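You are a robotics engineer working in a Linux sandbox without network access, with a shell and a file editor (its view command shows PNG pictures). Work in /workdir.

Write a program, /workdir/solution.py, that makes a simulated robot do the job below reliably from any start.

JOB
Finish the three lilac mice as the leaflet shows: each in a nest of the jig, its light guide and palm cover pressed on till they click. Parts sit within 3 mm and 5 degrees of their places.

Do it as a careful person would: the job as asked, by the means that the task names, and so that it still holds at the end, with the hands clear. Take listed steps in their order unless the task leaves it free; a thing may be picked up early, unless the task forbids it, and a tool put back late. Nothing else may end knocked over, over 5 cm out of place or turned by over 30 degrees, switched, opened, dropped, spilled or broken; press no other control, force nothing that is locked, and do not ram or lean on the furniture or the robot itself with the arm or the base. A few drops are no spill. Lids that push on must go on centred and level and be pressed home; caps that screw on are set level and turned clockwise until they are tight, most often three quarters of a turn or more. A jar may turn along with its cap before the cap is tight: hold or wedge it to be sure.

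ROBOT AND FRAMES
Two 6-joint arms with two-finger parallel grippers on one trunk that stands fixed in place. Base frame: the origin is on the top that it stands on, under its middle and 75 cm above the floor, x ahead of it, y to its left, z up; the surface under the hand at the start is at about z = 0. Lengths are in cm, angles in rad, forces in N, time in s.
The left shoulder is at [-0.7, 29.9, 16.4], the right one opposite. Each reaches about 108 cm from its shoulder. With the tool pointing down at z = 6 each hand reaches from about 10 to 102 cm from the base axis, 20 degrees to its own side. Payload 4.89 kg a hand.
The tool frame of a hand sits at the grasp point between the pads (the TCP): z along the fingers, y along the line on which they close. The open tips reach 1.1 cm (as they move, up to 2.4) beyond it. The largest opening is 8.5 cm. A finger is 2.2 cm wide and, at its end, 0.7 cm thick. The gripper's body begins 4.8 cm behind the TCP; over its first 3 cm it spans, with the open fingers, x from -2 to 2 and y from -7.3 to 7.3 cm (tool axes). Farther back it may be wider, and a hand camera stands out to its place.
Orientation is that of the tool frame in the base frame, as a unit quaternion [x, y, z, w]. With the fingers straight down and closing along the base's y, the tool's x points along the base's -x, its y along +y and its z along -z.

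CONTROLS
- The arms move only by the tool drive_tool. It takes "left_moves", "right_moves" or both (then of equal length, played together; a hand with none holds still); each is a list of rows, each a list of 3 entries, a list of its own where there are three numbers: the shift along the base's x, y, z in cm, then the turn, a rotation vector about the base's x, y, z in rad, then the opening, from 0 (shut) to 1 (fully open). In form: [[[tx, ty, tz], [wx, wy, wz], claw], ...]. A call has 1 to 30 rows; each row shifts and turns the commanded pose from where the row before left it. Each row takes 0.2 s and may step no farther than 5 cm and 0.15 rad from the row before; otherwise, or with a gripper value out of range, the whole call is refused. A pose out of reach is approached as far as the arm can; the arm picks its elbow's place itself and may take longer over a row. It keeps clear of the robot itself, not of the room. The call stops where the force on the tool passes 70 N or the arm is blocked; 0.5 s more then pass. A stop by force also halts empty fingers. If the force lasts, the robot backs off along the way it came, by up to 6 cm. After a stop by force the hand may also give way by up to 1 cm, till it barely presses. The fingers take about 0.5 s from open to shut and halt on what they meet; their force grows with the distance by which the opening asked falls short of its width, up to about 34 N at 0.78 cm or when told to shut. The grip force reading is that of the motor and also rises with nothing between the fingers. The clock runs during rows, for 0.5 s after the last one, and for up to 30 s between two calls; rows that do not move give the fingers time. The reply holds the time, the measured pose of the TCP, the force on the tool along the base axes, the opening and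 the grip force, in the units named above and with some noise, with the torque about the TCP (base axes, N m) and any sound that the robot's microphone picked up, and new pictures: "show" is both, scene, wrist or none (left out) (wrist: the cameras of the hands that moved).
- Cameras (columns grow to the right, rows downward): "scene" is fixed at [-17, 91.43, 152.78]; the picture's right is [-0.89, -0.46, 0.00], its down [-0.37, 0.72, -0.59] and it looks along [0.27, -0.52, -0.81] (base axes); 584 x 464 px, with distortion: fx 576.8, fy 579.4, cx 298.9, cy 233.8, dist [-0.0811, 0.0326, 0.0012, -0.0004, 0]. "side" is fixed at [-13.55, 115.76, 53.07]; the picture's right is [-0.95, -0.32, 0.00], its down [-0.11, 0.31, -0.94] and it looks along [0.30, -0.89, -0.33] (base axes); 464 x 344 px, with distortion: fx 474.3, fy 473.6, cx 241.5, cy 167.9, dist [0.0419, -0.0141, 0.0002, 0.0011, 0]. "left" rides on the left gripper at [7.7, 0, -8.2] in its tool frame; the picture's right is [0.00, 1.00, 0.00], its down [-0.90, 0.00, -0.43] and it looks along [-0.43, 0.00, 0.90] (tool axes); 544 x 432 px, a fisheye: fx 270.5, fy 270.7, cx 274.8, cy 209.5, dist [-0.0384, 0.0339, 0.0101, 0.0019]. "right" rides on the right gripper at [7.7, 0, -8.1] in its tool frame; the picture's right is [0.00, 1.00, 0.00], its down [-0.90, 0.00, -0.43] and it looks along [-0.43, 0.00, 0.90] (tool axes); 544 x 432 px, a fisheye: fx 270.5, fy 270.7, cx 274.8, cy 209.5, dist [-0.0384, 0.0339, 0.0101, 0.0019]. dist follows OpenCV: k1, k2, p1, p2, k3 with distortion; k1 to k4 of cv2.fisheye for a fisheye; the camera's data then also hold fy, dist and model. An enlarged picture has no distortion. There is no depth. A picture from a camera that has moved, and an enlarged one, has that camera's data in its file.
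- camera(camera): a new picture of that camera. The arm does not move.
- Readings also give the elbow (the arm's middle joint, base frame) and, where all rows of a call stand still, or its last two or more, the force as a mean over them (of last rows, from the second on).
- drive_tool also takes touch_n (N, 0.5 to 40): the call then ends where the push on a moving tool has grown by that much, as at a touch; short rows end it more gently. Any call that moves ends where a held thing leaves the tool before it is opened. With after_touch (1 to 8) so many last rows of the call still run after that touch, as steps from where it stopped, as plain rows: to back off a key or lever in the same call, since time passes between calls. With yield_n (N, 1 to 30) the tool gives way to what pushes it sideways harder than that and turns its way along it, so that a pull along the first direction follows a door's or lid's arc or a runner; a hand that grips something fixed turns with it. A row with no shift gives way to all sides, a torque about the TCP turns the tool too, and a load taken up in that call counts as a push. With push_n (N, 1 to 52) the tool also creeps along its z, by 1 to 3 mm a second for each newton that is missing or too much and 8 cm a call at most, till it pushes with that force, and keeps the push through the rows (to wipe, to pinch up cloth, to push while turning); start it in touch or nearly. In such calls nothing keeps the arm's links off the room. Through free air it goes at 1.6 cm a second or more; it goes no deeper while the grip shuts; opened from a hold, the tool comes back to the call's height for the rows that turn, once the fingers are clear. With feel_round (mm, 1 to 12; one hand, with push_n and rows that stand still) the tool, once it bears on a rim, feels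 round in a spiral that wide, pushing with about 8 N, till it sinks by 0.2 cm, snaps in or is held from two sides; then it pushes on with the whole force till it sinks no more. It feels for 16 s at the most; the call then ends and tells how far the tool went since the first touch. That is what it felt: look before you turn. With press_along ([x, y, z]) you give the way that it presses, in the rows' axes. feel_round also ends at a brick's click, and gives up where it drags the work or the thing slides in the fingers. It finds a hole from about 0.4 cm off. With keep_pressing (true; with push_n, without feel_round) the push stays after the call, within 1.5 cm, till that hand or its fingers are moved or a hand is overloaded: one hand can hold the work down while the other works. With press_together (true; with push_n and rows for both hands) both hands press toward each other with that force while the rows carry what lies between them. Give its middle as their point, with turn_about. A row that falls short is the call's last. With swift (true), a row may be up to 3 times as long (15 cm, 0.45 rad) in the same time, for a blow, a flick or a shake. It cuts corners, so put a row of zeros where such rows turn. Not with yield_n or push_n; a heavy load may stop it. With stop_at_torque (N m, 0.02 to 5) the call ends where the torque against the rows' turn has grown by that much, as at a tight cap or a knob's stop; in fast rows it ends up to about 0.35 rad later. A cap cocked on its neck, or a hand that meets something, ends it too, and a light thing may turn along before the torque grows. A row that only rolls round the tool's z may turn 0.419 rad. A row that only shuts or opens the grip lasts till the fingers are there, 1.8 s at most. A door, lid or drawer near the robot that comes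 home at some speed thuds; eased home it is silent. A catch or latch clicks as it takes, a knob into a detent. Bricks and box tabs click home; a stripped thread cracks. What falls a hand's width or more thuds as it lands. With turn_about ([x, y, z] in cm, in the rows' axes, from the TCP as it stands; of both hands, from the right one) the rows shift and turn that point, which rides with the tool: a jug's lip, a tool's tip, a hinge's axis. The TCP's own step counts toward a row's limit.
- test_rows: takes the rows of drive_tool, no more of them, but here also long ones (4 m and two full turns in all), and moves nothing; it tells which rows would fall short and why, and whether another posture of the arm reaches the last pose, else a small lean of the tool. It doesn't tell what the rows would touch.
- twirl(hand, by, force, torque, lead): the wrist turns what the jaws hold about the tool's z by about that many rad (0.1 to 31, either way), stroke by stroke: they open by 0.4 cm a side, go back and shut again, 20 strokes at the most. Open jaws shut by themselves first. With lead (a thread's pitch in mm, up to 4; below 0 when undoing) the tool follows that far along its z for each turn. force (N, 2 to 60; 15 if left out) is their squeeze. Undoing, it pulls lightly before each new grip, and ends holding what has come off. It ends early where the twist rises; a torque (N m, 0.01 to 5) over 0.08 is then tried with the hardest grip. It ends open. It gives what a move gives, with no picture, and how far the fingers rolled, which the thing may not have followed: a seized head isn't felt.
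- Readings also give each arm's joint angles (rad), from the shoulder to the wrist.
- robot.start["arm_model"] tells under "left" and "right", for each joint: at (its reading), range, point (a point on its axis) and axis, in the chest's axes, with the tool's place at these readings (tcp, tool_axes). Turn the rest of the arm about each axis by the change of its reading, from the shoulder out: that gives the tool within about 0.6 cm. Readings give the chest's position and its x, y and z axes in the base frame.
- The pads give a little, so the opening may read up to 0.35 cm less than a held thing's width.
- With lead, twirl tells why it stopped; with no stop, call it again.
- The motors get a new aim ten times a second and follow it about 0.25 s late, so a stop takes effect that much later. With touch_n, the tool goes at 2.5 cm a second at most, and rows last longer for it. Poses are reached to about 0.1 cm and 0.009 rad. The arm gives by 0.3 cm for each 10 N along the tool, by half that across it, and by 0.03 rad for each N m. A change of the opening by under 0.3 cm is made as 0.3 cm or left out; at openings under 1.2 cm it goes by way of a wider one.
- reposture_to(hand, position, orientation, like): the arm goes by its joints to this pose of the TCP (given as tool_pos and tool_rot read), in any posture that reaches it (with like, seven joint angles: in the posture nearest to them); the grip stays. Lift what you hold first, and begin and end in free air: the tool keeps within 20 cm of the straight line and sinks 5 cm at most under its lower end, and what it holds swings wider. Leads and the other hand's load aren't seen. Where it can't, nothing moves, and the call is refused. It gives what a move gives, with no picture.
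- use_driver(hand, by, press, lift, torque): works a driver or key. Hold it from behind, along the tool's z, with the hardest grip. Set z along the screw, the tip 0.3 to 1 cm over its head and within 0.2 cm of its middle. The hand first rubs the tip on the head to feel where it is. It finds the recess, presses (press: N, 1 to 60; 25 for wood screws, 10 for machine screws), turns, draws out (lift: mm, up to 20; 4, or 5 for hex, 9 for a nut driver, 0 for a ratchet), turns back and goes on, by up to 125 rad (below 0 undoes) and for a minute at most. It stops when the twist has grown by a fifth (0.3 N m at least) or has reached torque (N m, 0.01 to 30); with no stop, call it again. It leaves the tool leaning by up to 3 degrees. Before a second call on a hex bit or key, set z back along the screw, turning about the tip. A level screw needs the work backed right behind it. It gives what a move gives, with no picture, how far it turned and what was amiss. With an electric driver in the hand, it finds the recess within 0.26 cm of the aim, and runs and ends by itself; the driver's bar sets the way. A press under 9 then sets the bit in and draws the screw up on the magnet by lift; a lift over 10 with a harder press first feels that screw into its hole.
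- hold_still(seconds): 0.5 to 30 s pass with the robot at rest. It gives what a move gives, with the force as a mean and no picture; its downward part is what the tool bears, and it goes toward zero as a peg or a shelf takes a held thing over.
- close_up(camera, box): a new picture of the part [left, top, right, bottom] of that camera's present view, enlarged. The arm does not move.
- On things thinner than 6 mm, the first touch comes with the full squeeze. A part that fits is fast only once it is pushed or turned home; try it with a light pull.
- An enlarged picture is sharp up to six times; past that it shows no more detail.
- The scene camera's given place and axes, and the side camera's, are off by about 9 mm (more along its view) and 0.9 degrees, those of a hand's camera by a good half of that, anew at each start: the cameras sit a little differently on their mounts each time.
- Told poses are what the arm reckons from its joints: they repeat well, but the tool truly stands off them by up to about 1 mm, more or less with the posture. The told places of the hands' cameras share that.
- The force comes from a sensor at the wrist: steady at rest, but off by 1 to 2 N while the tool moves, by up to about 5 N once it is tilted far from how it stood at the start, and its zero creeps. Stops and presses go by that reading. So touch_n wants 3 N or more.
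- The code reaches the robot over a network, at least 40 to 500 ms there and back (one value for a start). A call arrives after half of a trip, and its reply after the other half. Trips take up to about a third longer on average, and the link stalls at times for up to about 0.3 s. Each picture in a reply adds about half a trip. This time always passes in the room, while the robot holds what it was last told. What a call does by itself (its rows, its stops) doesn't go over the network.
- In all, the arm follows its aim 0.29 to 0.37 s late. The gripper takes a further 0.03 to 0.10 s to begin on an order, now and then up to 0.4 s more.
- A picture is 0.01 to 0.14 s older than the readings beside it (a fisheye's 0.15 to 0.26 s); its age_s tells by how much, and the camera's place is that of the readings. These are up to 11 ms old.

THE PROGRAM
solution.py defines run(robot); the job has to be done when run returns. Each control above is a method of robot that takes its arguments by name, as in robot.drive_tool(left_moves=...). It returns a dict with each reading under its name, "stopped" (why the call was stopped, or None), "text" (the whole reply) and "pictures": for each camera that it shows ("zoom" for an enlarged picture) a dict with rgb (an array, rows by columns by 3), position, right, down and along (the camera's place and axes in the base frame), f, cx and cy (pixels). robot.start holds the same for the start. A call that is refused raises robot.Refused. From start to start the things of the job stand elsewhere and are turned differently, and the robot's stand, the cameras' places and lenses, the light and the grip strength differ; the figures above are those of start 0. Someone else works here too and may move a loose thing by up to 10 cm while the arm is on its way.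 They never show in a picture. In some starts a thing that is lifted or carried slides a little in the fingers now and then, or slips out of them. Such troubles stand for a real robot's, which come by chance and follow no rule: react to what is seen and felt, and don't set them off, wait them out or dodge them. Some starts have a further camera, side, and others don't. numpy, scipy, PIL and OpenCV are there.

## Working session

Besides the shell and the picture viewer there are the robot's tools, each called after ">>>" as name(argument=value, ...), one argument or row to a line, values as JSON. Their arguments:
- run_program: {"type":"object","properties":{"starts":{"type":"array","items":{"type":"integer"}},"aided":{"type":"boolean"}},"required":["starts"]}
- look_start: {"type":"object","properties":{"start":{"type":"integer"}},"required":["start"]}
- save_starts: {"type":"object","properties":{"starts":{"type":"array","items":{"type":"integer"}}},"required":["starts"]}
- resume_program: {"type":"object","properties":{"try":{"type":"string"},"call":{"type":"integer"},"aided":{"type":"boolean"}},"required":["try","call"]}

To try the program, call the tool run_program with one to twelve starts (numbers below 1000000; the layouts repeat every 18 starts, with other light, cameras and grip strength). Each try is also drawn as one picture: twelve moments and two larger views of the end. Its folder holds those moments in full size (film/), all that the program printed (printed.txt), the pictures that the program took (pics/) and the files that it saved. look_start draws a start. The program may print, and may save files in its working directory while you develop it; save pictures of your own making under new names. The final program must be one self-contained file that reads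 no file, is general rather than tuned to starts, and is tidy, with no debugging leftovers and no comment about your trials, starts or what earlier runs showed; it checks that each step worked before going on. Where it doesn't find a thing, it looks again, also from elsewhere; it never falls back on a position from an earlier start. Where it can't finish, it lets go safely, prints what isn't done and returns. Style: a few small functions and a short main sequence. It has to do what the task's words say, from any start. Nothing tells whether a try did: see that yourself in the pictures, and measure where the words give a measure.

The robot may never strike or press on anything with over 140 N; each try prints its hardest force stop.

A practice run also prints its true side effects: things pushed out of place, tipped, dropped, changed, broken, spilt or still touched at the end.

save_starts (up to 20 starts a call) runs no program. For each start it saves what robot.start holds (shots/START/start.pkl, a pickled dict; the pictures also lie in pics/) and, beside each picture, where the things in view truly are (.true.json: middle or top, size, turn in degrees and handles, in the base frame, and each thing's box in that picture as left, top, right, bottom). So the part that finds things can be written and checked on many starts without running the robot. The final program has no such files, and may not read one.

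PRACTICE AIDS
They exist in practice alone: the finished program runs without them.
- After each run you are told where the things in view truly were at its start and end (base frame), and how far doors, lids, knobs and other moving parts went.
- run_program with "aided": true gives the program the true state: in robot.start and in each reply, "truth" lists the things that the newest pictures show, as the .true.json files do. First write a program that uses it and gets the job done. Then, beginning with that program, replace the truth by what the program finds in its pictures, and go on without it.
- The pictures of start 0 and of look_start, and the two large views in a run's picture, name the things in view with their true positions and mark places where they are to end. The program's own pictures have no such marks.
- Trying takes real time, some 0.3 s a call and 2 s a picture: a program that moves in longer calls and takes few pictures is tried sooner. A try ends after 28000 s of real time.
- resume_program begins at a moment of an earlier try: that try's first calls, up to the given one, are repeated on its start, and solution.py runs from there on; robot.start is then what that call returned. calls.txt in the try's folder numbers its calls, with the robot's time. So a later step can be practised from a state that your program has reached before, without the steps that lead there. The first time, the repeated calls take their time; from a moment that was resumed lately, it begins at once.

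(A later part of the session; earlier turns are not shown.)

>>> resume_program(
  try="067_start372",
  call=542,
)

```text
start 372: the program ran to its end; ended at 1264 s after 168 calls; force stops 0; side effects: none; picture: runs/079_start372/film.png
truly, at the start (base frame, cm): bare lilac mouse middle [45.4, 12.5, 1.9], turned -81.0 degrees; bare lilac mouse middle [34.4, 25.1, 1.9], turned -80.0 degrees; bare lilac mouse middle [41.5, 38.9, 1.9], turned -72.0 degrees; pink light guide middle [28.8, -33.8, 1.6], turned -90.0 degrees; lilac palm cover middle [28.2, -42.4, 1.6], turned -92.0 degrees; pink light guide middle [37.0, -33.8, 1.6], turned -90.0 degrees; lilac palm cover middle [35.5, -44.1, 1.6], turned -84.0 degrees; pink light guide middle [45.2, -33.8, 1.6], turned -90.0 degrees; lilac palm cover middle [44.3, -43.0, 1.6], turned -60.0 degrees; leaflet middle [64.5, -17.3, 13.3], turned -87.0 degrees; yellow speed button middle [44.4, 12.4, 3.4], slid to -0.0 (shut 0.0, open 0.1); yellow thumb button middle [44.6, 9.3, 2.2], slid to -0.0 (shut 0.0, open 0.1); left mouse button middle [43.1, 10.3, 2.7], turned to -0.0 degrees (shut 0.0, open 1.0); scroll wheel middle [42.0, 12.0, 2.4], turned to -0.0 degrees (shut 0.0, open 360.0); right mouse button middle [42.5, 13.9, 2.7], turned to -0.0 degrees (shut 0.0, open 1.0); yellow thumb button middle [33.7, 21.9, 2.2], slid to -0.0 (shut 0.0, open 0.1)
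truly, at the end (base frame, cm): bare lilac mouse middle [37.7, -20.0, 2.9], turned -89.0 degrees; bare lilac mouse middle [37.6, -10.0, 2.9], turned -90.0 degrees; bare lilac mouse middle [37.6, -0.1, 2.9], turned -90.0 degrees; pink light guide middle [38.7, -0.1, 3.8], turned -90.0 degrees; lilac palm cover middle [28.2, -42.4, 1.6], turned -92.0 degrees; pink light guide middle [38.6, -10.0, 3.8], turned -90.0 degrees; lilac palm cover middle [35.5, -44.1, 1.6], turned -84.0 degrees; pink light guide middle [38.7, -20.0, 3.8], turned -90.0 degrees; lilac palm cover middle [41.5, -19.9, 3.4], turned -88.0 degrees; yellow speed button middle [36.7, -20.0, 4.4], slid to -0.0 (shut 0.0, open 0.1); left mouse button middle [35.0, -21.8, 3.7], turned to -0.0 degrees (shut 0.0, open 1.0); right mouse button middle [35.0, -18.2, 3.7], turned to -0.0 degrees (shut 0.0, open 1.0); yellow thumb button middle [36.4, -23.1, 3.2], slid to -0.0 (shut 0.0, open 0.1); scroll wheel middle [34.2, -20.0, 3.4], turned to 0.0 degrees (shut 0.0, open 360.0); yellow thumb button middle [36.3, -13.1, 3.2], slid to -0.0 (shut 0.0, open 0.1); yellow speed button middle [36.6, -10.0, 4.4], slid to -0.0 (shut 0.0, open 0.1)
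truly, parts that move: yellow speed button slides from 0 (shut) to 1 (open) mm: -0 at the start, -0 to -0 on the way, -0 at the end; yellow thumb button slides from 0 (shut) to 1 (open) mm: -0 at the start, -0 to -0 on the way, -0 at the end; left mouse button turns from 0 (shut) to 1 (open) degrees: -0 at the start, -0 to -0 on the way, -0 at the end; scroll wheel turns from 0 (shut) to 360 (open) degrees: -0 at the start, -0 to -0 on the way, 0 at the end; right mouse button turns from 0 (shut) to 1 (open) degrees: -0 at the start, -0 to -0 on the way, -0 at the end; scroll wheel turns from 0 (shut) to 360 (open) degrees: -0 at the start, -0 to -0 on the way, -0 at the end; left mouse button turns from 0 (shut) to 1 (open) degrees: -0 at the start, -0 to -0 on the way, -0 at the end; left mouse button turns from 0 (shut) to 1 (open) degrees: -0 at the start, -0 to -0 on the way, -0 at the end
17 palm cover is not between fingers.
34 palm cover is not between fingers.
78 left : stopped in row 3 (left hand): held thing left
118 palm cover has slipped out.
164 DONE palm cover -10
calls 168 pics 33 t 1264.1 real 181
```

```bash
cd /workdir; ls; cat solution.py; wc -l core.py arm.py steps.py main.py; cat core.py arm.py steps.py | cmp - main.py && echo same; awk 'length>120' main.py | wc -l
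```

```text
__pycache__
arm.py
cal0.py
calt.py
cfit.py
core.py
core_v1.py
dev.py
devrun.py
exp1.py
exp2.py
exp3.py
exp4.py
exp5.py
gfit.py
hold.py
injc.py
inject.py
injg.py
injm.py
keep
laid.py
lays.py
lg.sh
main.py
mfit.py
mice.pkl
mont.py
off.py
ortho.py
pics
plain.py
pm.py
pts.sh
reach.py
res.py
res2.py
runs
sh2.py
shots
show.py
solution.py
spy.py
start0
steps.py
steps_v1.py
t.py
t10.py
t11.py
t12.py
t13.py
t14.py
t15.py
t16.py
t17.py
t18.py
t19.py
t2.py
t20.py
t21.py
t3.py
t4.py
t5.py
t6.py
t7.py
t8.py
t9.py
tray.pkl
v
vis.py
import sys; sys.path.insert(0,'/workdir')
from res import run
   388 core.py
   152 arm.py
   568 steps.py
  1108 main.py
  2216 total
same
0
```

```bash
cd /workdir; cat core.py arm.py steps.py > main.py; cp main.py solution.py; cp main.py keep/main_080.py; python3 -m py_compile solution.py && echo ok; python3 -m pyflakes solution.py 2>/dev/null; sed -n 1,400p solution.py
```

```text
ok
"""Put three mice into the jig, then press a light guide and a palm cover onto each.

Lengths are in cm and angles in degrees. A pose is a 4x4 matrix in the base frame.
A mouse's frame lies on its foot, with x towards its rear; its parts' frames are parallel to it.
A hand's frame lies at the TCP, with z away from the fingertips and the camera on the -x side.
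"""
from contextlib import suppress
from types import SimpleNamespace

import cv2
import numpy as np
from numpy.linalg import inv, norm
from scipy.ndimage import gaussian_filter1d
from scipy.spatial.transform import Rotation


# ---------------------------------------------------------------- poses

def rigid(position, rotation):
    pose = np.eye(4)
    pose[:3, :3], pose[:3, 3] = rotation.as_matrix(), position
    return pose


def frame(x=0, y=0, z=0, yaw=0, pitch=0, roll=0):
    return rigid([x, y, z], Rotation.from_euler("ZYX", [yaw, pitch, roll], degrees=True))


def numbers(pose):
    return np.r_[pose[:3, 3], Rotation.from_matrix(pose[:3, :3]).as_euler("ZYX", degrees=True)]


def place(pose, points):
    return np.asarray(points, float) @ pose[:3, :3].T + pose[:3, 3]


def turned(pose, yaw):
    """A pose turned on the spot, about the vertical."""
    return rigid(pose[:3, 3], Rotation.from_matrix((frame(yaw=yaw) @ pose)[:3, :3]))


def near(pose, other, distance, angle=180):
    gap = inv(other) @ pose
    return norm(gap[:3, 3]) < distance and np.degrees(Rotation.from_matrix(gap[:3, :3]).magnitude()) <= angle


# ---------------------------------------------------------------- what the things look like

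def trace(points, step=0.25):
    """Cut a line into short segments. Seen from above, the stronger side of an edge is on its left."""
    points = np.asarray(points, float)
    cuts = [np.linspace(a, b, 1 + max(1, round(norm((b - a) / step)))) for a, b in zip(points, points[1:])]
    return np.concatenate([np.stack([cut[:-1], cut[1:]], 1) for cut in cuts])


def mirrored(*lines):
    segments = np.concatenate([trace(line) for line in lines])
    return np.concatenate([segments, segments[:, ::-1] * [1, -1, 1]])


def rectangle(x0, x1, y0, y1):
    return trace([(x0, y0, 0), (x1, y0, 0), (x1, y1, 0), (x0, y1, 0), (x0, y0, 0)])


def arch(x, half_width, top, bottom, power=0.8):
    angle = np.linspace(0, np.pi, 25)
    across, up = np.sign(np.cos(angle)) * np.abs(np.cos(angle)) ** power, np.abs(np.sin(angle)) ** power
    return np.c_[np.full(25, x), half_width * across, bottom + (top - bottom) * up]


def outline(view, pose, cloud, step=0.2):
    """The silhouette of a convex shell, without the chords that span its openings."""
    pixels = np.float32(view.project(place(pose, cloud)))
    corners = cloud[cv2.convexHull(pixels, clockwise=True, returnPoints=False)[:, 0]]
    sides = zip(corners, np.roll(corners, -1, 0))
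    return np.concatenate([trace(side, step) for side in sides if norm(side[0] - side[1]) < 1.6])


def patch(xs, ys, z):
    return np.array([(x, y, z) for x in xs for y in ys], float)


def block(x0, x1, y0, y1, z):
    return patch(np.linspace(x0, x1, 2 + int((x1 - x0) / .3)), np.linspace(y0, y1, 2 + int((y1 - y0) / .3)), z)


NEST_YS = (-10, 0, 10)
JIG_MARKS = np.concatenate([rectangle(-4, -1.6, y + .39, y - .39) for y in NEST_YS])
STRIP_XS = [-5.3, -4.5, -3.5, -2.5, -1.5, -0.5, 0.1]
MOUSE_LIGHT = mirrored(
    np.c_[STRIP_XS, [.46, .49, .52, .53, .54, .52, .49], [2.27, 2.54, 2.86, 3.12, 3.37, 3.61, 3.71]],
    np.c_[np.full(6, .27), [.6, 1.25, 2, 2.5, 2.85, 3.05], [3.75, 3.82, 3.74, 3.58, 3.40, 3.20]],
    [(2.645 + .178 * np.cos(a), .946 + .178 * np.sin(a), 3.09) for a in np.linspace(0, 2 * np.pi, 9)])
MOUSE_TINT = mirrored(
    np.c_[STRIP_XS, [1.07, 1.12, 1.16, 1.19, 1.19, 1.17, 1.16], [2.34, 2.61, 2.91, 3.18, 3.43, 3.65, 3.77]],
    [(-5.385, .35, 2.28), (-5.385, 1.05, 2.28)])
MOUSE_FEET = np.concatenate([rectangle(4.09, 4.92, 1.5, -1.5), rectangle(-5.16, -4.34, 1.9, .48),
                             rectangle(-5.16, -4.34, -.48, -1.9)])
COVER_SHELL = np.concatenate([arch(*section) for section in [
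    (-2.46, 3.28, 1.55, -.83), (-1.5, 3.30, 1.53, -.97), (-.5, 3.24, 1.33, -1.13), (.4, 2.94, .93, -1.27),
    (1.2, 2.48, .42, -1.39), (1.8, 1.88, -.15, -1.48), (2.2, 1.28, -.68, -1.54), (2.46, .5, -1.21, -1.55)]])
COVER_RIM = trace(arch(-2.46, 3.13, 1.40, -.83)[5:-5])
COVER_LOGO = mirrored([(-.33, -.29, 1.28), (-.73, -.02, 1.40)])
GUIDE_BAND = np.concatenate([arch(x, 3.25, 1.15, -1.15) for x in (-.2, .2)])
GUIDE_UNDERSIDE = mirrored(arch(0, 2.97, .41, -1.15, 1)[:12])
GUIDE_BODY = np.concatenate([GUIDE_BAND, GUIDE_UNDERSIDE.mean(1), [(0, -.3, -.05), (0, .3, -.05)]])
MOUSE_TOP = np.concatenate([np.minimum(COVER_SHELL + (3.88, 0, 2.43), (9, 9, 1.2))] + [
    arch(x, np.interp(x, [-6.3, -5, 1.3, 1.4, 4.7, 5.5], [1.5, 3.2, 3.3, 2.4, 2, 1]),
         np.interp(x, [-6.3, -5.3, -3.5, 0, 1.3, 1.4, 3.5, 5.5], [1.9, 2.9, 3.7, 4.3, 4.3, 3.1, 3.1, 1.6]), 1.2, .5)
    for x in np.arange(-6.3, 5.5, .3)])
MOUSE_BACK = [(-9, 2.6), (-6, 3), (-.4, 4.1), (4.3, 4.1), (6, 3.4), (7.6, 2), (10, 1.2)]
NEST_TOP = np.concatenate([MOUSE_TOP + (.65, 0, 0), block(-6.5, -5.5, -1.2, 1.2, .8), block(6.7, 7.7, -1.2, 1.2, .8),
                           block(-4.5, -3.2, -3.9, 3.9, .8), block(3.1, 4.4, -4.1, 4.1, .8)])
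FIXTURES = np.concatenate([block(-9.5, 9.5, -16, 16, 0), block(-12.3, 12.3, -39.4, -18.3, -.6)]
                          + [block(x - .6, x + .6, -27.5, -20.1, .7) for x in (-8.2, 0, 8.2)]
                          + [NEST_TOP + (0, y, 0) for y in NEST_YS])


def jig_edges(view, pose):
    return [("light", JIG_MARKS)]


def mouse_edges(view, pose):
    return [("light", MOUSE_LIGHT), ("tint", MOUSE_TINT)]


def sole_edges(view, pose):
    return [("light", MOUSE_FEET)]


def guide_edges(view, pose):
    eye, (starts, ends) = place(inv(pose), view.pose[:3, 3]), GUIDE_UNDERSIDE.swapaxes(0, 1)
    side = 1 if eye[0] > 0 else -1
    rim = np.where(np.cross(ends - starts, eye - starts)[:, 0] > 0, -.2, .2)
    underside = GUIDE_UNDERSIDE[:, ::-side] + rim[:, None, None] * [side, 0, 0]
    return [("pink", outline(view, pose, GUIDE_BAND, (.04, .3, .3)))] + [("pink", underside)] * int(abs(eye[0]) > 0.2)


def shell_edges(view, pose):
    return [("tint", outline(view, pose, COVER_SHELL))]


def cover_edges(view, pose):
    seen_from_front = place(inv(pose), view.pose[:3, 3])[0] < -4
    return shell_edges(view, pose) + [("light", COVER_LOGO)] + [("tint", COVER_RIM)] * int(seen_from_front)


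# ---------------------------------------------------------------- pictures

def project(lens, camera, points):
    x, y, z = np.moveaxis(place(inv(camera), points), -1, 0)
    if lens.get("model") == "fisheye":
        angle = np.arctan2(np.hypot(x, y), z)
        gain = angle * np.polyval([*lens["dist"][::-1], 1], angle ** 2) / (np.hypot(x, y) + 1e-9)
    else:
        gain = 1 / np.maximum(z, 1e-3)
    return np.stack([lens["cx"] + lens["f"] * gain * x, lens["cy"] + lens.get("fy", lens["f"]) * gain * y], -1)


def camera_axes(picture):
    return Rotation.from_matrix(np.transpose([picture[key] for key in ("right", "down", "along")]))


class View:
    def __init__(self, picture, pose, balance):
        self.lens, self.pose = picture, pose
        self.rgb = cv2.GaussianBlur(np.float32(picture["rgb"] * balance), (0, 0), 0.8)
        red, green, blue = cv2.split(self.rgb)
        tint = (red + blue) / 2 - green
        pink = tint - np.clip(1.5 * (blue - red), 0, tint.clip(0))
        self.planes = {"light": (red + green + blue) / 3, "tint": tint, "pink": pink}

    def project(self, points, shift=np.eye(4)):
        return project(self.lens, self.pose @ shift, points)

    def gap(self, pose, other):
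        """How far apart two poses appear, in cm across the line of sight."""
        ray, other_ray = pose[:3, 3] - self.pose[:3, 3], other[:3, 3] - self.pose[:3, 3]
        return norm(np.cross(ray, other_ray)) / norm(ray)

    def blank_out(self, points):
        cv2.fillConvexPoly(self.rgb, cv2.convexHull(np.int32(self.project(points).round())), (0, 255, 0))


def sample(image, pixels):
    return cv2.remap(image, np.float32(pixels), None, cv2.INTER_LINEAR, borderValue=(np.nan,) * 4)


def find_edges(view, shift, plane, segments, reach):
    """For each segment: the pixel of the best edge across it, and its normal in cm a pixel (NaN if there is none)."""
    ends = view.project(segments, shift)
    middle, along = ends.mean(1), ends[:, 1] - ends[:, 0]
    normal = along[:, ::-1] * [1, -1] / (norm(along, axis=1, keepdims=True) + 1e-9)
    scale = view.lens["f"] / norm(segments.mean(1) - view.pose[:3, 3], axis=1)
    half = int(reach * np.median(scale)) + 2
    steps = np.arange(-half - 5, half + 6)
    profile = sample(view.planes[plane], middle[:, None] + steps[:, None] * normal[:, None])
    slope = np.nan_to_num(gaussian_filter1d(profile, 1.2, order=1))[:, 5:-5]
    peak = 1 + np.argmax(slope[:, 1:-1] * (1 - 0.5 * (steps[6:-6] / half) ** 2), axis=1)
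    before, top, after = np.take_along_axis(slope, peak[:, None] + [-1, 0, 1], 1).T
    offset = peak - half + np.clip((after - before) / np.maximum(2 * (2 * top - before - after), 1e-6), -1, 1)
    scale[top < max(1.0, 0.25 * np.median(top))] = np.nan
    return middle + offset[:, None] * normal, normal / scale[:, None]


def fit(views, edges, pose, slack, start=(), reach=0.8):
    """Shift a pose (six slacks), and the camera's mount (six more), till the model's edges lie on the pictured ones."""
    slack, state = (np.r_[values, np.zeros(12 - len(values))] for values in (slack, start))

    def unpack(state):
        return pose @ frame(*(state * slack)[:6]), frame(*(state * slack)[6:])

    def errors(state):
        now, shift = unpack(state)
        return np.concatenate([((view.project(place(now, points), shift) - pixels) * normals).sum(1)
                               for view, points, pixels, normals in matches])

    free = np.flatnonzero(slack)
    for reach in np.geomspace(reach, 0.1, 7):
        now, shift = unpack(state)
        matches = [(view, segments.mean(1), *find_edges(view, shift, plane, place(now, segments), reach))
                   for view in views for plane, segments in edges(view, now)]
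        error = errors(state)
        jacobian = np.nan_to_num([errors(state + 1e-3 * np.eye(12)[i]) - error for i in free]) * 1e3
        error, step = np.nan_to_num(error), np.zeros(len(free))
        for _ in range(4):
            weighted = jacobian / (0.07 ** 2 * (1 + ((error + step @ jacobian) / (0.3 * reach)) ** 2) ** 2)
            step = -np.linalg.solve(weighted @ jacobian.T + np.eye(len(free)), weighted @ error + state[free])
        state[free] += step
    now, shift = unpack(state)
    tolerance = max(0.04, 0.8 * norm(now[:3, 3] - views[0].pose[:3, 3]) / views[0].lens["f"])
    return SimpleNamespace(pose=now, shift=shift, state=state, match=np.mean(np.abs(errors(state)) < tolerance))


def best_fit(views, edges, pose, slack):
    """Fit from scattered starting points, till one of them matches well."""
    best = fit(views, edges, pose, slack)
    for start in np.random.default_rng(0).uniform(-2, 2, (30, 6)):
        if best.match > 0.82:
            break
        other = fit(views, edges, pose, slack, start)
        if other.match > best.match + 0.05:
            best = other
    return best


CELL = 0.25


def colour_map(view, colour, grid, z):
    """Which cells of the level plane at a height show a colour."""
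    red, green, blue = cv2.split(sample(view.rgb, view.project(np.dstack([grid, np.full(grid.shape[:2], z)]))))
    light, tint = (red + green + blue) / 3, (red + blue) / 2 - green
    rosy = (tint > 0.08 * light + 4) & (red > green)
    return {"lilac": rosy & (blue > 1.04 * red),
            "pink": cv2.dilate(np.uint8(rosy & (blue < 1.1 * red)), np.ones((2, 2))) > 0,
            "black": (light < 80) & (green < 1.3 * red + 8),
            "grey": (light > 50) & (np.ptp([red, green, blue], axis=0) < 0.45 * light),
            "spot": cv2.dilate(np.uint8(light / 3 > 15 + cv2.erode(light, np.ones((7, 7)))), np.ones((3, 3))) > 0,
            "mark": light < 0.72 * cv2.morphologyEx(np.nan_to_num(light), cv2.MORPH_CLOSE, np.ones((7, 7)))}[colour]


def search(view, kind, centre, span):
    """The spots of the bench, round a point, at which a kind's coloured patches show."""
    grid = np.stack(np.meshgrid(*[np.arange(c - span, c + span, CELL) for c in centre[:2]], indexing="ij"), -1)
    maps = [colour_map(view, colour, grid, points[0, 2]) == shows for colour, shows, points in kind.patches]
    cells, found = np.argwhere(maps[0]), []
    for yaw in kind.yaws:
        offsets = [np.int32(np.round(place(frame(yaw=yaw), points)[:, :2] / CELL)) for _, _, points in kind.patches]
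        at, score = cells - offsets[0][0], np.ones(len(cells))
        for layer, offset in zip(maps, offsets):
            index = np.clip(at[:, None] + offset, 0, len(grid) - 1)
            share = layer[index[..., 0], index[..., 1]].mean(1)
            at, score = at[share > 0.5], (score * share)[share > 0.5]
        found.append(np.c_[score, grid[0, 0] + at * CELL, np.full(len(at), yaw)][score > kind.score])
    found, poses = np.concatenate(found), []
    while len(found):
        best = found[found[:, 0].argmax()]
        around = norm(found[:, 1:3] - best[1:3], axis=1) < 4
        ties = found[around & (found[:, 0] > 0.97 * best[0]) & (np.abs(found[:, 3] - best[3]) < 25)].mean(0)
        poses.append(frame(*ties[1:3], 0, ties[3]))
        found = found[~around]
    return poses


# ---------------------------------------------------------------- the kinds of things

def grip_at(x, z, tilt, reach, yaw):
    """The hand's pose that puts the middle of the fingertips at a point of a thing's middle plane."""
    return frame(x, 0, z, 0, tilt) @ frame(0, 0, reach, yaw)


def mouse_grips(yaw, *tilts):
    return [grip_at(max(1.3, 1.8 - 1.7 * lean), 0.95 + 0.45 * abs(lean), tilt, 1.75, yaw)
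            for tilt, lean in zip(tilts, np.sin(np.radians(tilts)))]


def leaning(grips, angle):
    """The same grips with the hand leaning to either side, and a little higher."""
    return [frame(z=1.2, roll=roll) @ frame(z=-1) @ grip for grip in grips for roll in (angle, -angle)]


def band_spots(y, z, slope, *twists):
    """Places on both halves of a guide's band, with x along the band."""
    return [frame(0, y * side, z, 0, 90) @ frame(yaw=(90 - slope) * side + twist)
            for side in (1, -1) for twist in twists]


def cover_grips(*tilts):
    return [frame(pitch=9) @ grip_at(-1.2, -1.15 + 1.1 * abs(lean), tilt, 1.85, yaw)
            for tilt, lean in zip(tilts, np.sin(np.radians(tilts))) for yaw in (0, 180)]


def waist_grips(kind, tilts):
    return [grip_at(*kind.waist, tilt, 0, 0) @ frame(roll=roll) @ frame(0, 0, 1.3, yaw)
            for roll in (0, 15, -15) for tilt in tilts for yaw in (0, 180)]


JIG = SimpleNamespace(
    name="jig", edges=jig_edges, rest=frame(z=1), radius=15, yaws=range(-20, 21, 2), score=0.6, nudges=[],
    patches=[("mark", True, patch([-2.8, -3.6, -2], NEST_YS, 1)), ("grey", True, patch([0, 3, 5], NEST_YS, 1)),
             ("grey", True, patch([-8.5, 8.5], range(-14, 15, 4), 1)),
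             ("grey", False, patch([-11, 11], range(-14, 15, 4), 1))],
    lying=([1, 1, 1, 4, 0, 0], 0.4))
MOUSE = SimpleNamespace(
    name="mouse", edges=mouse_edges, rest=frame(), radius=8, yaws=range(0, 360, 8), score=0.4, nudges=[],
    patches=[("lilac", True, patch([-2, -.5, -1.2, -3, -4, -4.8], [-2.1, 2.1], 3)),
             ("black", True, patch([1.2, 2, 3, 4], [-1.8, 0, 1.8], 2.6)),
             ("lilac", False, patch([-4.5, -3.5, -2.5, -1.5, -.5], [-.5, .5], 3.1)),
             ("lilac", False, np.r_[patch([-5, -3, -1], [-4.2, 4.2], 2.3), patch([-7.3], [-2, 0, 2], 2.3)])],
    lying=([.6, .6, .5, 8, 5, 5], 0.58), in_hand=([.6, .3, .6, 3, 12, 5], 0.55), hovers=(5.5, 2.4),
    grips=[mouse_grips(0, 0, 10, -10), mouse_grips(0, 20, -20)],
    steep=[mouse_grips(180, 0, -20, 20, -30, -35) + mouse_grips(0, 30, 40),
           leaning(mouse_grips(0, 0, 20, -20) + mouse_grips(180, 0, -20, 20), 10)],
    open=8.5, shut=0, width=(6, 6.9), supply=(5, 30), seat=frame(), play=(.4, 4), blot=MOUSE_TOP[MOUSE_TOP[:, 0] < 1])
HEMMED_IN = SimpleNamespace(**dict(
    vars(MOUSE), grips=[[grip_at(3.1, 1.5, 0, 2.1, 0)]], steep=[[grip_at(3.1, 1.5, 0, 2.1, 180)]],
    open=5, width=(4, 5.4)))
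OVERTURNED = SimpleNamespace(
    name="overturned mouse", edges=sole_edges, rest=frame(z=3.9, roll=180), radius=8, yaws=range(0, 180, 6), score=0.8,
    nudges=[frame(0, 0, 0, yaw, 0, roll) for yaw in (0, 180) for roll in (-40, 0, 40)],
    patches=[("spot", True, patch([4.6, -4.6], [-.9, .9], 4)),
             ("black", True, patch([-3.4, -1, 0, 1, 3.4], [-1.3, 0, 1.3], 4)),
             ("spot", False, patch([-1, 0, 1], [-1.3, 0, 1.3], 4))],
    lying=([.8, .8, .8, 10, 10, 15], 0.7), hovers=(), open=8.5, shut=0, width=(5, 7.6), waist=(1.8, 1.5),
    ways=[(frame(0, 0, 3.8, 0, -7, 180), grip_at(2, 1.2, 115, 1.75, 180),
           [frame(0, 0, 5.4, yaw, -60) for yaw in (0, 45)])])
GUIDE = SimpleNamespace(
    name="light guide", edges=guide_edges, rest=frame(z=1.6), radius=5, yaws=range(-90, 90, 6), score=0.7, nudges=[],
    patches=[("pink", True, patch([0], [0, -.8, .8, -1.6, 1.6, -2.2, 2.2], 2.3)),
             ("pink", False, np.r_[patch([-1.8, 1.8], [-2, 0, 2], 2.3), patch([0], [-4.2, 4.2], 2.3)]),
             ("lilac", False, patch([-1, 1], [-2, 0, 2], 2.3))],
    lying=([.5, 1.3, .3, 8, 1, 1], 0.6), in_hand=([.05, .6, .15, 1, 1, 4], 0.42), hovers=(2.4,),
    grips=[[grip_at(0, .72, 0, 2.4, yaw) for yaw in (90, -90)]], steep=[],
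    open=1.6, shut=0, width=(.15, .6), supply=(8, -24), seat=frame(1.07, 0, 2.77), play=(.4, 10), button=(1.3, 0, 4.05),
    blot=GUIDE_BAND * (2.5, 1.05, 1.05))
FALLEN = SimpleNamespace(
    name="fallen light guide", edges=guide_edges, rest=frame(z=2.5), radius=5, yaws=range(0, 180, 8), score=0.65,
    nudges=[frame(0, 0, 0, yaw, pitch) @ frame(z=-.75) for yaw in (-30, 0, 30) for pitch in range(0, 360, 45)],
    patches=[("pink", True, patch([0], [0, -.5, .5, -1, 1, -1.5, 1.5, -2, 2], 2.5))],
    lying=([1.5, 1, 1.5, 15, 15, 10], 0.5), in_hand=([.3, .4, .4, 6, 6, 5], 0.55),
    shoulders=band_spots(2.4, .1, 37, 0),
    spots=[spot for at in [(0, .7, 0), (.9, .65, 8), (1.7, .5, 18), (2.4, .1, 37), (2.9, -.5, 58), (3.3, -1.4, 70)]
           for spot in band_spots(*at, -20, 0, 20, 160, 180, 200)],
    open=2.1, shut=0, width=(.15, 1.7))
COVER = SimpleNamespace(
    name="palm cover", edges=cover_edges, rest=frame(z=1.6, pitch=-9), radius=5, yaws=range(0, 360, 15), score=0.7,
    nudges=[frame(pitch=9) @ frame(yaw=yaw, pitch=-9) for yaw in range(40, 360, 40)],
    patches=[("lilac", True, patch([0, -1.6, -.8, .8, 1.5], [0, -.6, .6], 2.2)),
             ("lilac", True, patch([-1.8, -.8, .2], [-2.4, 2.4], 1.8)),
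             ("lilac", False, np.r_[patch([-3.4], [-2, 0, 2], 1.6), patch([-1.5, .5], [-4.1, 4.1], 1.6),
                                    patch([2.6], [-2.7, 2.7], 1.6), patch([3.4], [0], 1.6)])],
    lying=([.6, .6, .5, 10, 5, 5], 0.7), in_hand=([.5, .1, .5, 2, 12, 2], 0.5), hovers=(2.4,),
    grips=[cover_grips(0), cover_grips(10)], steep=[cover_grips(20, -15, 30, -30, 40)],
    open=7.5, shut=5.75, width=(5.6, 6.8), supply=(8, -33), seat=frame(3.88, 0, 2.43), play=(.4, 4),
    button=(3.5, 0, 3.95), blot=COVER_SHELL * 1.05)
TIPPED = SimpleNamespace(
    name="tipped palm cover", edges=shell_edges, rest=frame(z=2), radius=5, yaws=range(0, 180, 15), score=0.8,
    nudges=[frame(0, 0, z, yaw, pitch)
            for yaw in range(0, 360, 45) for z, pitch in [(-.8, 156), (.7, -90), (1, -45), (1, 30)]],
    patches=[("lilac", True, patch([0, -.5, .5], [0, -.8, .8, -1.6, 1.6], 2.5))],
    lying=([.6, .6, .8, 10, 10, 8], 0.5), hovers=(), open=7.5, shut=5.75, width=(5.6, 6.8), waist=(-1.2, -.65),
    ways=[(COVER.rest, None, []),
          (frame(z=1.2, pitch=156), grip_at(-.5, -.9, -88, 1.85, 0), [frame(0, 0, 2.8, yaw, 41) for yaw in (180, 225)]),
          (frame(z=2.5, pitch=-90), grip_at(-1.2, -.65, 80, 1.3, 0), [frame(0, 0, 2.2, yaw, -38) for yaw in (0, 45)])])
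LEAFLET = SimpleNamespace(blot=patch(range(-13, 30, 6), range(-36, 37, 6), 1))
GUIDE.dropped, COVER.dropped, MOUSE.dropped = [FALLEN], [TIPPED], [OVERTURNED]
CLEARING = frame(11, 14, 0, -90)


# ---------------------------------------------------------------- an arm

class Trouble(Exception):
    """A step did not work."""


class OutOfReach(Trouble):
    """Neither arm can take a thing in the way that was asked."""
```

```bash
cd /workdir; sed -n 389,760p solution.py
```

```text
# ---------------------------------------------------------------- an arm

class Trouble(Exception):
    """A step did not work."""


class OutOfReach(Trouble):
    """Neither arm can take a thing in the way that was asked."""


LANE_X, CARRY_Z, HIGH_Z = 32, 10.5, 38
WRIST_LENGTH, WRIST_OFFSET = 27, 13.3
STILL = [0, 0, 0]


class Arm:
    def __init__(self, robot, side):
        self.robot, self.side, self.sign = robot, side, 1 if side == "left" else -1
        self.base = np.add(robot.start["chest position"], robot.start["arm_model"][side]["point"][0])[:2]
        self.clicked = False
        self.read(robot.start)
        self.lens = robot.start["pictures"][side]
        self.eye = inv(self.pose) @ rigid(self.pose[:3, 3], camera_axes(self.lens))
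        self.mount = inv(self.pose @ self.eye) @ rigid(self.lens["position"], camera_axes(self.lens))
        self.balance, self.claw, self.parked = np.ones(3), 1.0, False
        self.jig = self.put_back_at = None

    def read(self, reply):
        tool = rigid(reply[self.side + "_tool_pos"], Rotation.from_quat(reply[self.side + "_tool_rot"]))
        self.pose = tool @ frame(pitch=180)
        self.force, self.width, self.squeeze = (
            np.array(reply[self.side + key]) for key in ("_ft_force", "_width", "_grasp_force"))
        self.clicked |= "snap" in reply.get("text", "")
        return reply

    def heading(self, at):
        """The yaw at which the last joint is in the middle of its range."""
        x, y = place(frame(*at), [0, 0, WRIST_LENGTH])[:2] - self.base
        return np.degrees(np.arctan2(y, x) + self.sign * np.arcsin(min(1, WRIST_OFFSET / np.hypot(x, y))))

    def unwound(self, pose):
        at = numbers(pose)
        at[3] -= 360 * round((at[3] - self.heading(at)) / 360)
        return at

    def route(self, start, goal):
        """Way points that keep long moves, and their turning, in the free lane between the robot and the leaflet."""
        start, goal = self.unwound(start), self.unwound(goal)
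        if norm(goal[:2] - start[:2]) < 12 and abs(goal[3] - start[3]) < 45:
            return [goal]
        stops = [np.r_[x, at[1], max(at[2], CARRY_Z), at[3:]]
                 for at, x in ((start, start[0]), (start, LANE_X), (goal, LANE_X), (goal, goal[0]))]
        for at in stops[1:3]:
            at[3] = np.clip(at[3], self.heading(at) - 165, self.heading(at) + 165)
        return stops + [goal]

    def rows(self, stops, shift=3.5, turn=7.5):
        track = [self.unwound(self.pose)]
        for stop in stops:
            gap = np.abs(stop - track[-1])
            count = int(np.ceil(max(norm(gap[:3]) / shift, gap[3:].sum() / turn, 1)))
            track += list(np.linspace(track[-1], stop, count + 1)[1:])
        poses = [frame(*at) for at in track]
        return [[(b - a)[:3, 3].tolist(), Rotation.from_matrix(b[:3, :3] @ a[:3, :3].T).as_rotvec().tolist(), self.claw]
                for a, b in zip(poses, poses[1:])]

    def reaches(self, *goals):
        stops = [stop for a, b in zip((self.pose,) + goals, goals) for stop in self.route(a, b)]
        for turn in (45, 90):
            rows = self.rows(stops, 100, turn)
            if len(rows) <= 30:
                break
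        try:
            return "fall short" not in self.robot.test_rows(**{self.side + "_moves": rows})["text"]
        except self.robot.Refused:
            return False

    def drive(self, rows, **options):
        rows = rows + [[STILL, STILL, self.claw]] * 3
        for first in range(0, len(rows), 30):
            reply = self.read(self.robot.drive_tool(**{self.side + "_moves": rows[first:first + 30]}, **options))
            if reply["stopped"]:
                break
        return reply

    def follow(self, stops):
        reply = self.drive(self.rows(stops))
        if reply["stopped"] or not near(self.pose, frame(*stops[-1]), 1, 5):
            raise Trouble(f"the {self.side} arm did not arrive: {reply['stopped'] or 'out of reach'}")

    def move(self, goal):
        self.follow(self.route(self.pose, goal))

    def settle(self, goal):
        for _ in range(3):
            self.move(goal)
            if near(self.pose, goal, 0.035):
                break

    def shift(self, by):
        return self.drive([[list(by), STILL, self.claw]])

    def touches(self, goal, force, step=0.3):
        """Go slowly to a pose; tell whether something was in the way."""
        return bool(self.drive(self.rows([self.unwound(goal)], step), touch_n=force)["stopped"])

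    def grip(self, opening):
        self.claw = min(1.0, opening / 8.5)
        for _ in range(3):
            if not self.shift(STILL)["stopped"]:
                break

    def holds(self, kind):
        return self.squeeze > 1.5 and kind.width[0] < self.width < kind.width[1]

    def rise(self, height):
        at = self.unwound(self.pose)
        at[2] = max(at[2], height)
        self.follow([at])

    def swing(self, angles):
        return [np.r_[place(frame(*self.base, HIGH_Z, angle), [40, 0, 0]), angle / 2, 0, 0]
                for angle in np.multiply(self.sign, angles)]

    def park(self):
        """Swing the arm round to its own side, where the other one has the whole table."""
        if not self.parked:
            with suppress(Trouble):
                self.rise(HIGH_Z)
            self.move(frame(*self.swing([0])[0]))
            self.follow(self.swing([40, 80, 120]))
            self.parked = True

    def unpark(self):
        if self.parked:
            self.follow(self.swing([80, 40, 0]))
            self.parked = False

    def look(self, centre=None, radius=None):
        """The whole picture of the hand's camera, or a close-up of what lies round a point."""
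        if centre is None:
            picture = self.robot.camera(camera=self.side)["pictures"][self.side]
        else:
            camera = self.pose @ self.eye @ self.mount
            pixel = project(self.lens, camera, centre)
            half = max(46, self.lens["f"] * np.arctan2(radius, norm(centre - camera[:3, 3])))
            size = np.array(self.lens["rgb"].shape[1::-1]) - 1
            box = np.r_[np.clip(pixel - half, 0, size - 92), np.clip(pixel + half, 92, size)]
            picture = self.robot.close_up(camera=self.side, box=[int(edge) for edge in box])["pictures"]["zoom"]
        return View(picture, rigid(self.pose[:3, 3], camera_axes(picture)) @ self.mount, self.balance)


# ---------------------------------------------------------------- finding things

SURVEY_YS, ATTEMPTS = range(-36, 63, 14), 16
MARK_VIEWS = [(0, 16, 0, 25), (0, 16, 0, -10), (-10, 5, 0, 0), (10, 5, 0, 0), (0, 5, 90, 0), (0, 5, -90, 0)]
PLATE_COLOUR = np.array([133, 140, 146])


def measure(arm, kind, guess, limits=None):
    """The pose of a thing near a guess, from a close-up."""
    slack, least_match = limits or kind.lying
    best = best_fit([arm.look(guess[:3, 3], kind.radius)], kind.edges, guess, slack)
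    if best.match < least_match:
        raise Trouble(f"the {kind.name} is not where it was expected")
    return best.pose


def fit_anyhow(views, kind, spot, *guesses):
    """The best fit of a thing on a spot of the bench, in any of the ways in which it may lie."""
    guesses += tuple(spot @ kind.rest @ nudge for nudge in (frame(), *kind.nudges))
    fits = [fit(views, kind.edges, guess, kind.lying[0]) for guess in guesses]
    return best_fit(views, kind.edges, max(fits, key=lambda result: result.match).pose, kind.lying[0])


def recognise(arm, kinds, spot):
    """What the thing on a spot of the bench may be; the first kind is the likeliest."""
    view = arm.look((spot @ kinds[0].rest)[:3, 3], kinds[0].radius)
    fits = [(kind, fit_anyhow([view], kind, spot)) for kind in kinds]
    return [SimpleNamespace(kind=kind, pose=best.pose, match=best.match + 0.06 * (kind is kinds[0]))
            for kind, best in fits if best.match >= kind.lying[1] and best.pose[2, 3] > -2]


def inspect(bench, kind, guess):
    """The pose of a dropped thing, as seen from three sides: a mouse may hide part of it."""
    outlooks, views = [frame(*guess[:2, 3], 15, yaw) for yaw in (-70, 0, 70)], []
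    arm = bench.arm_for(*outlooks)
    if not arm.reaches(*outlooks):
        return guess
    for outlook in outlooks:
        arm.move(outlook)
        views.append(arm.look(guess[:3, 3], kind.radius))
    best = best_fit(views, kind.edges, guess, kind.lying[0])
    if best.match < 0.7:
        spot = frame(*guess[:2, 3], 0, np.degrees(np.arctan2(-guess[0, 1], guess[1, 1])))
        best = fit_anyhow(views, kind, spot, best.pose)
    if best.match < 0.45:
        raise Trouble(f"the {kind.name} is not where it was expected")
    return best.pose


def seated(arm, kind, seat):
    pose = measure(arm, kind, seat)
    if not near(pose, seat, *kind.play):
        raise Trouble(f"the {kind.name} lies askew")
    return pose


def survey(arm, kinds, centre, fitted):
    """What shows round a point from the arm's present place, the nearest first, leaving out what is already fitted."""
    view = arm.look(np.array([min(centre[0] + 8, LANE_X), arm.pose[1, 3], 0]), 22) if GUIDE in kinds else arm.look()
    for kind, seat in fitted:
        view.blank_out(place(seat, kind.blot))
    spots = [spot for kind in kinds if kind.yaws for spot in search(view, kind, centre, 60)]
    for spot in sorted(spots, key=lambda spot: norm(spot[:2, 3] - centre))[:8]:
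        finds = [find for find in recognise(arm, kinds, spot)
                 if all(view.gap(find.pose, seat) > 1 for _, seat in fitted)]
        yield from sorted(finds, key=lambda find: -find.match)


def locate(arm, kinds, centre, fitted=()):
    """The kind and pose of a loose thing near a point, looking from one place after another till it is plain to see."""
    arm.grip(8.5)
    doubtful = []
    for y in sorted(SURVEY_YS, key=lambda y: abs(y - centre[1])):
        outlook = frame(LANE_X, y, HIGH_Z, 0, 12)
        if (not doubtful or abs(y - centre[1]) < 25) and arm.reaches(outlook):
            arm.move(outlook)
            for find in survey(arm, kinds, centre, fitted):
                if find.match > 0.8:
                    return find.kind, find.pose
                doubtful.append(find)
    if not doubtful:
        raise Trouble(f"no {kinds[0].name} was found")
    find = max(doubtful, key=lambda find: find.match)
    return find.kind, find.pose


def calibrate(arm, jig):
    """Fit the camera's mount and colours, and the jig's pose as this arm reckons it, to pictures of the empty jig."""
    views, state, jig = [], (), frame(*jig[:2, 3], 0, numbers(jig)[3]) @ JIG.rest
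    for y, height, yaw, pitch in MARK_VIEWS:
        mark = jig @ frame(-2.8, y)
        outlook = mark @ frame(0, 0, 0, yaw, pitch) @ frame(z=height)
        if arm.reaches(outlook):
            arm.move(outlook)
            views.append(arm.look(mark[:3, 3], 13 if height > 10 else 3))
            result = fit(views, jig_edges, jig, [1, 1, .15, 3, .2, .2] + [.6] * 6, state, reach=1.2)
            state = result.state
    if len(views) < 4 or result.match < 0.3:
        raise Trouble("the jig's marks could not be measured")
    arm.jig, arm.mount = result.pose, arm.mount @ result.shift
    plate = place(arm.jig, patch(range(-6, 7, 2), range(-12, 13, 2), 0))[None]
    colours = np.hstack([sample(view.rgb, view.project(plate, result.shift)) for view in views[:2]])
    arm.balance = arm.balance * PLATE_COLOUR / np.nanmedian(colours, axis=(0, 1))


class Bench:
    """The two arms, of which one works while the other is parked."""

    def __init__(self, robot):
        self.arm, self.spare = Arm(robot, "right"), Arm(robot, "left")
        self.vacated, self.mice, self.tried, self.done = {}, {}, [], []

    def swap(self):
        self.arm.park()
        self.arm, self.spare = self.spare, self.arm
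        self.arm.unpark()

    def arm_for(self, *goals):
        if not self.arm.reaches(*goals):
            self.swap()
        return self.arm

    def set_up(self):
        self.arm.rise(HIGH_Z)
        self.spare.park()
        _, jig = locate(self.arm, [JIG], np.array([LANE_X, 6]))
        calibrate(self.arm, jig)
        self.swap()
        calibrate(self.arm, self.spare.jig)

    def clear_up(self):
        if not self.spare.parked:
            let_go(self.spare)
            self.spare.park()
        let_go(self.arm)

    def tries(self, hand, distance, angle):
        return sum(near(hand, other, distance, angle) for other in self.tried)

    def on_jig(self, pose):
        return (inv(self.arm.jig) @ pose)[:2, 3]

    def seat(self, kind, y):
        return self.arm.jig @ frame(.65, y) @ kind.seat

    def locate(self, kinds, centre):
        fitted = [(kind, self.seat(kind, y)) for kind, y in self.done if (kind is GUIDE) == (GUIDE in kinds)]
        return locate(self.arm, kinds, centre, fitted + [(LEAFLET, self.arm.jig @ frame(30))] * (MOUSE not in kinds))

    def check_mouse(self, y):
        self.mice[y] = inv(self.arm.jig) @ seated(self.arm, MOUSE, self.seat(MOUSE, y))

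    def mouse(self, y):
        """The pose of the mouse in a nest; as it was last seen, if a part hides it now."""
        with suppress(Trouble):
            self.check_mouse(y)
        return self.arm.jig @ self.mice[y]


# ---------------------------------------------------------------- picking up and setting down

def choose_grip(bench, tiers, pose, goals):
    """The first grip with which the working arm, or else the other, reaches both a thing and one of its goals."""
    for tier in tiers:
        for swap in (False, True):
            if swap:
                bench.swap()
            for grip in tier:
                for goal in sorted(goals, key=lambda goal: (goal @ grip)[0, 2]):
                    if bench.arm.reaches(pose @ grip @ frame(z=7), pose @ grip, goal @ grip):
                        return grip, goal
    raise OutOfReach("no grip is within reach")


def ranked(bench, tiers, pose):
    """The grips that come from above: first those not yet tried, and those with the camera away from the leaflet."""
    def drawbacks(grip):
        return bench.tries(pose @ grip, 0.6, 8), place(pose @ grip, [-8, 0, 0])[0] > pose[0, 3] + 3

    return [sorted((grip for grip in tier if (pose @ grip)[2, 2] > 0.7), key=drawbacks) for tier in tiers]


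def feel_height(arm, guide, grip):
    """Correct a guide's height by touching its top, of which the fingers may take only 4 mm."""
    contact = guide @ grip @ frame(z=.43)
    arm.grip(0)
    arm.move(contact @ frame(z=1))
    if not arm.touches(contact @ frame(z=-.6), 3, 0.1):
        raise Trouble("the light guide is not where it was expected")
    guide = guide @ frame(z=(inv(contact) @ arm.pose)[2, 3])
    arm.move(arm.pose @ frame(z=1))
    arm.grip(GUIDE.open)
    return guide


def close_on(arm, kind, put_back_at):
    arm.grip(kind.shut)
    if not arm.holds(kind):
        raise Trouble(f"the {kind.name} was not gripped")
    arm.put_back_at, arm.clicked = put_back_at, False


def twist(arm, kind):
    """Turn a weakly gripped thing where it lies, so that the fingers come down elsewhere next time."""
    arm.put_back_at = None
    arm.touches(turned(arm.pose, 30), 12)
    raise Trouble(f"the {kind.name} had to be turned first")


def pick_up(bench, kind, pose, grip):
    """Look at a thing from close by, grip it and lift it; returns its pose in the hand."""
    arm, failures = bench.arm, bench.tries(pose @ grip, 1.5, 20)
    bench.tried.append(pose @ grip)
    arm.grip(kind.open)
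    arm.move(pose @ grip @ frame(z=7))
    pose = measure(arm, kind, pose)
    if kind is GUIDE:
        pose = feel_height(arm, pose, grip)
```

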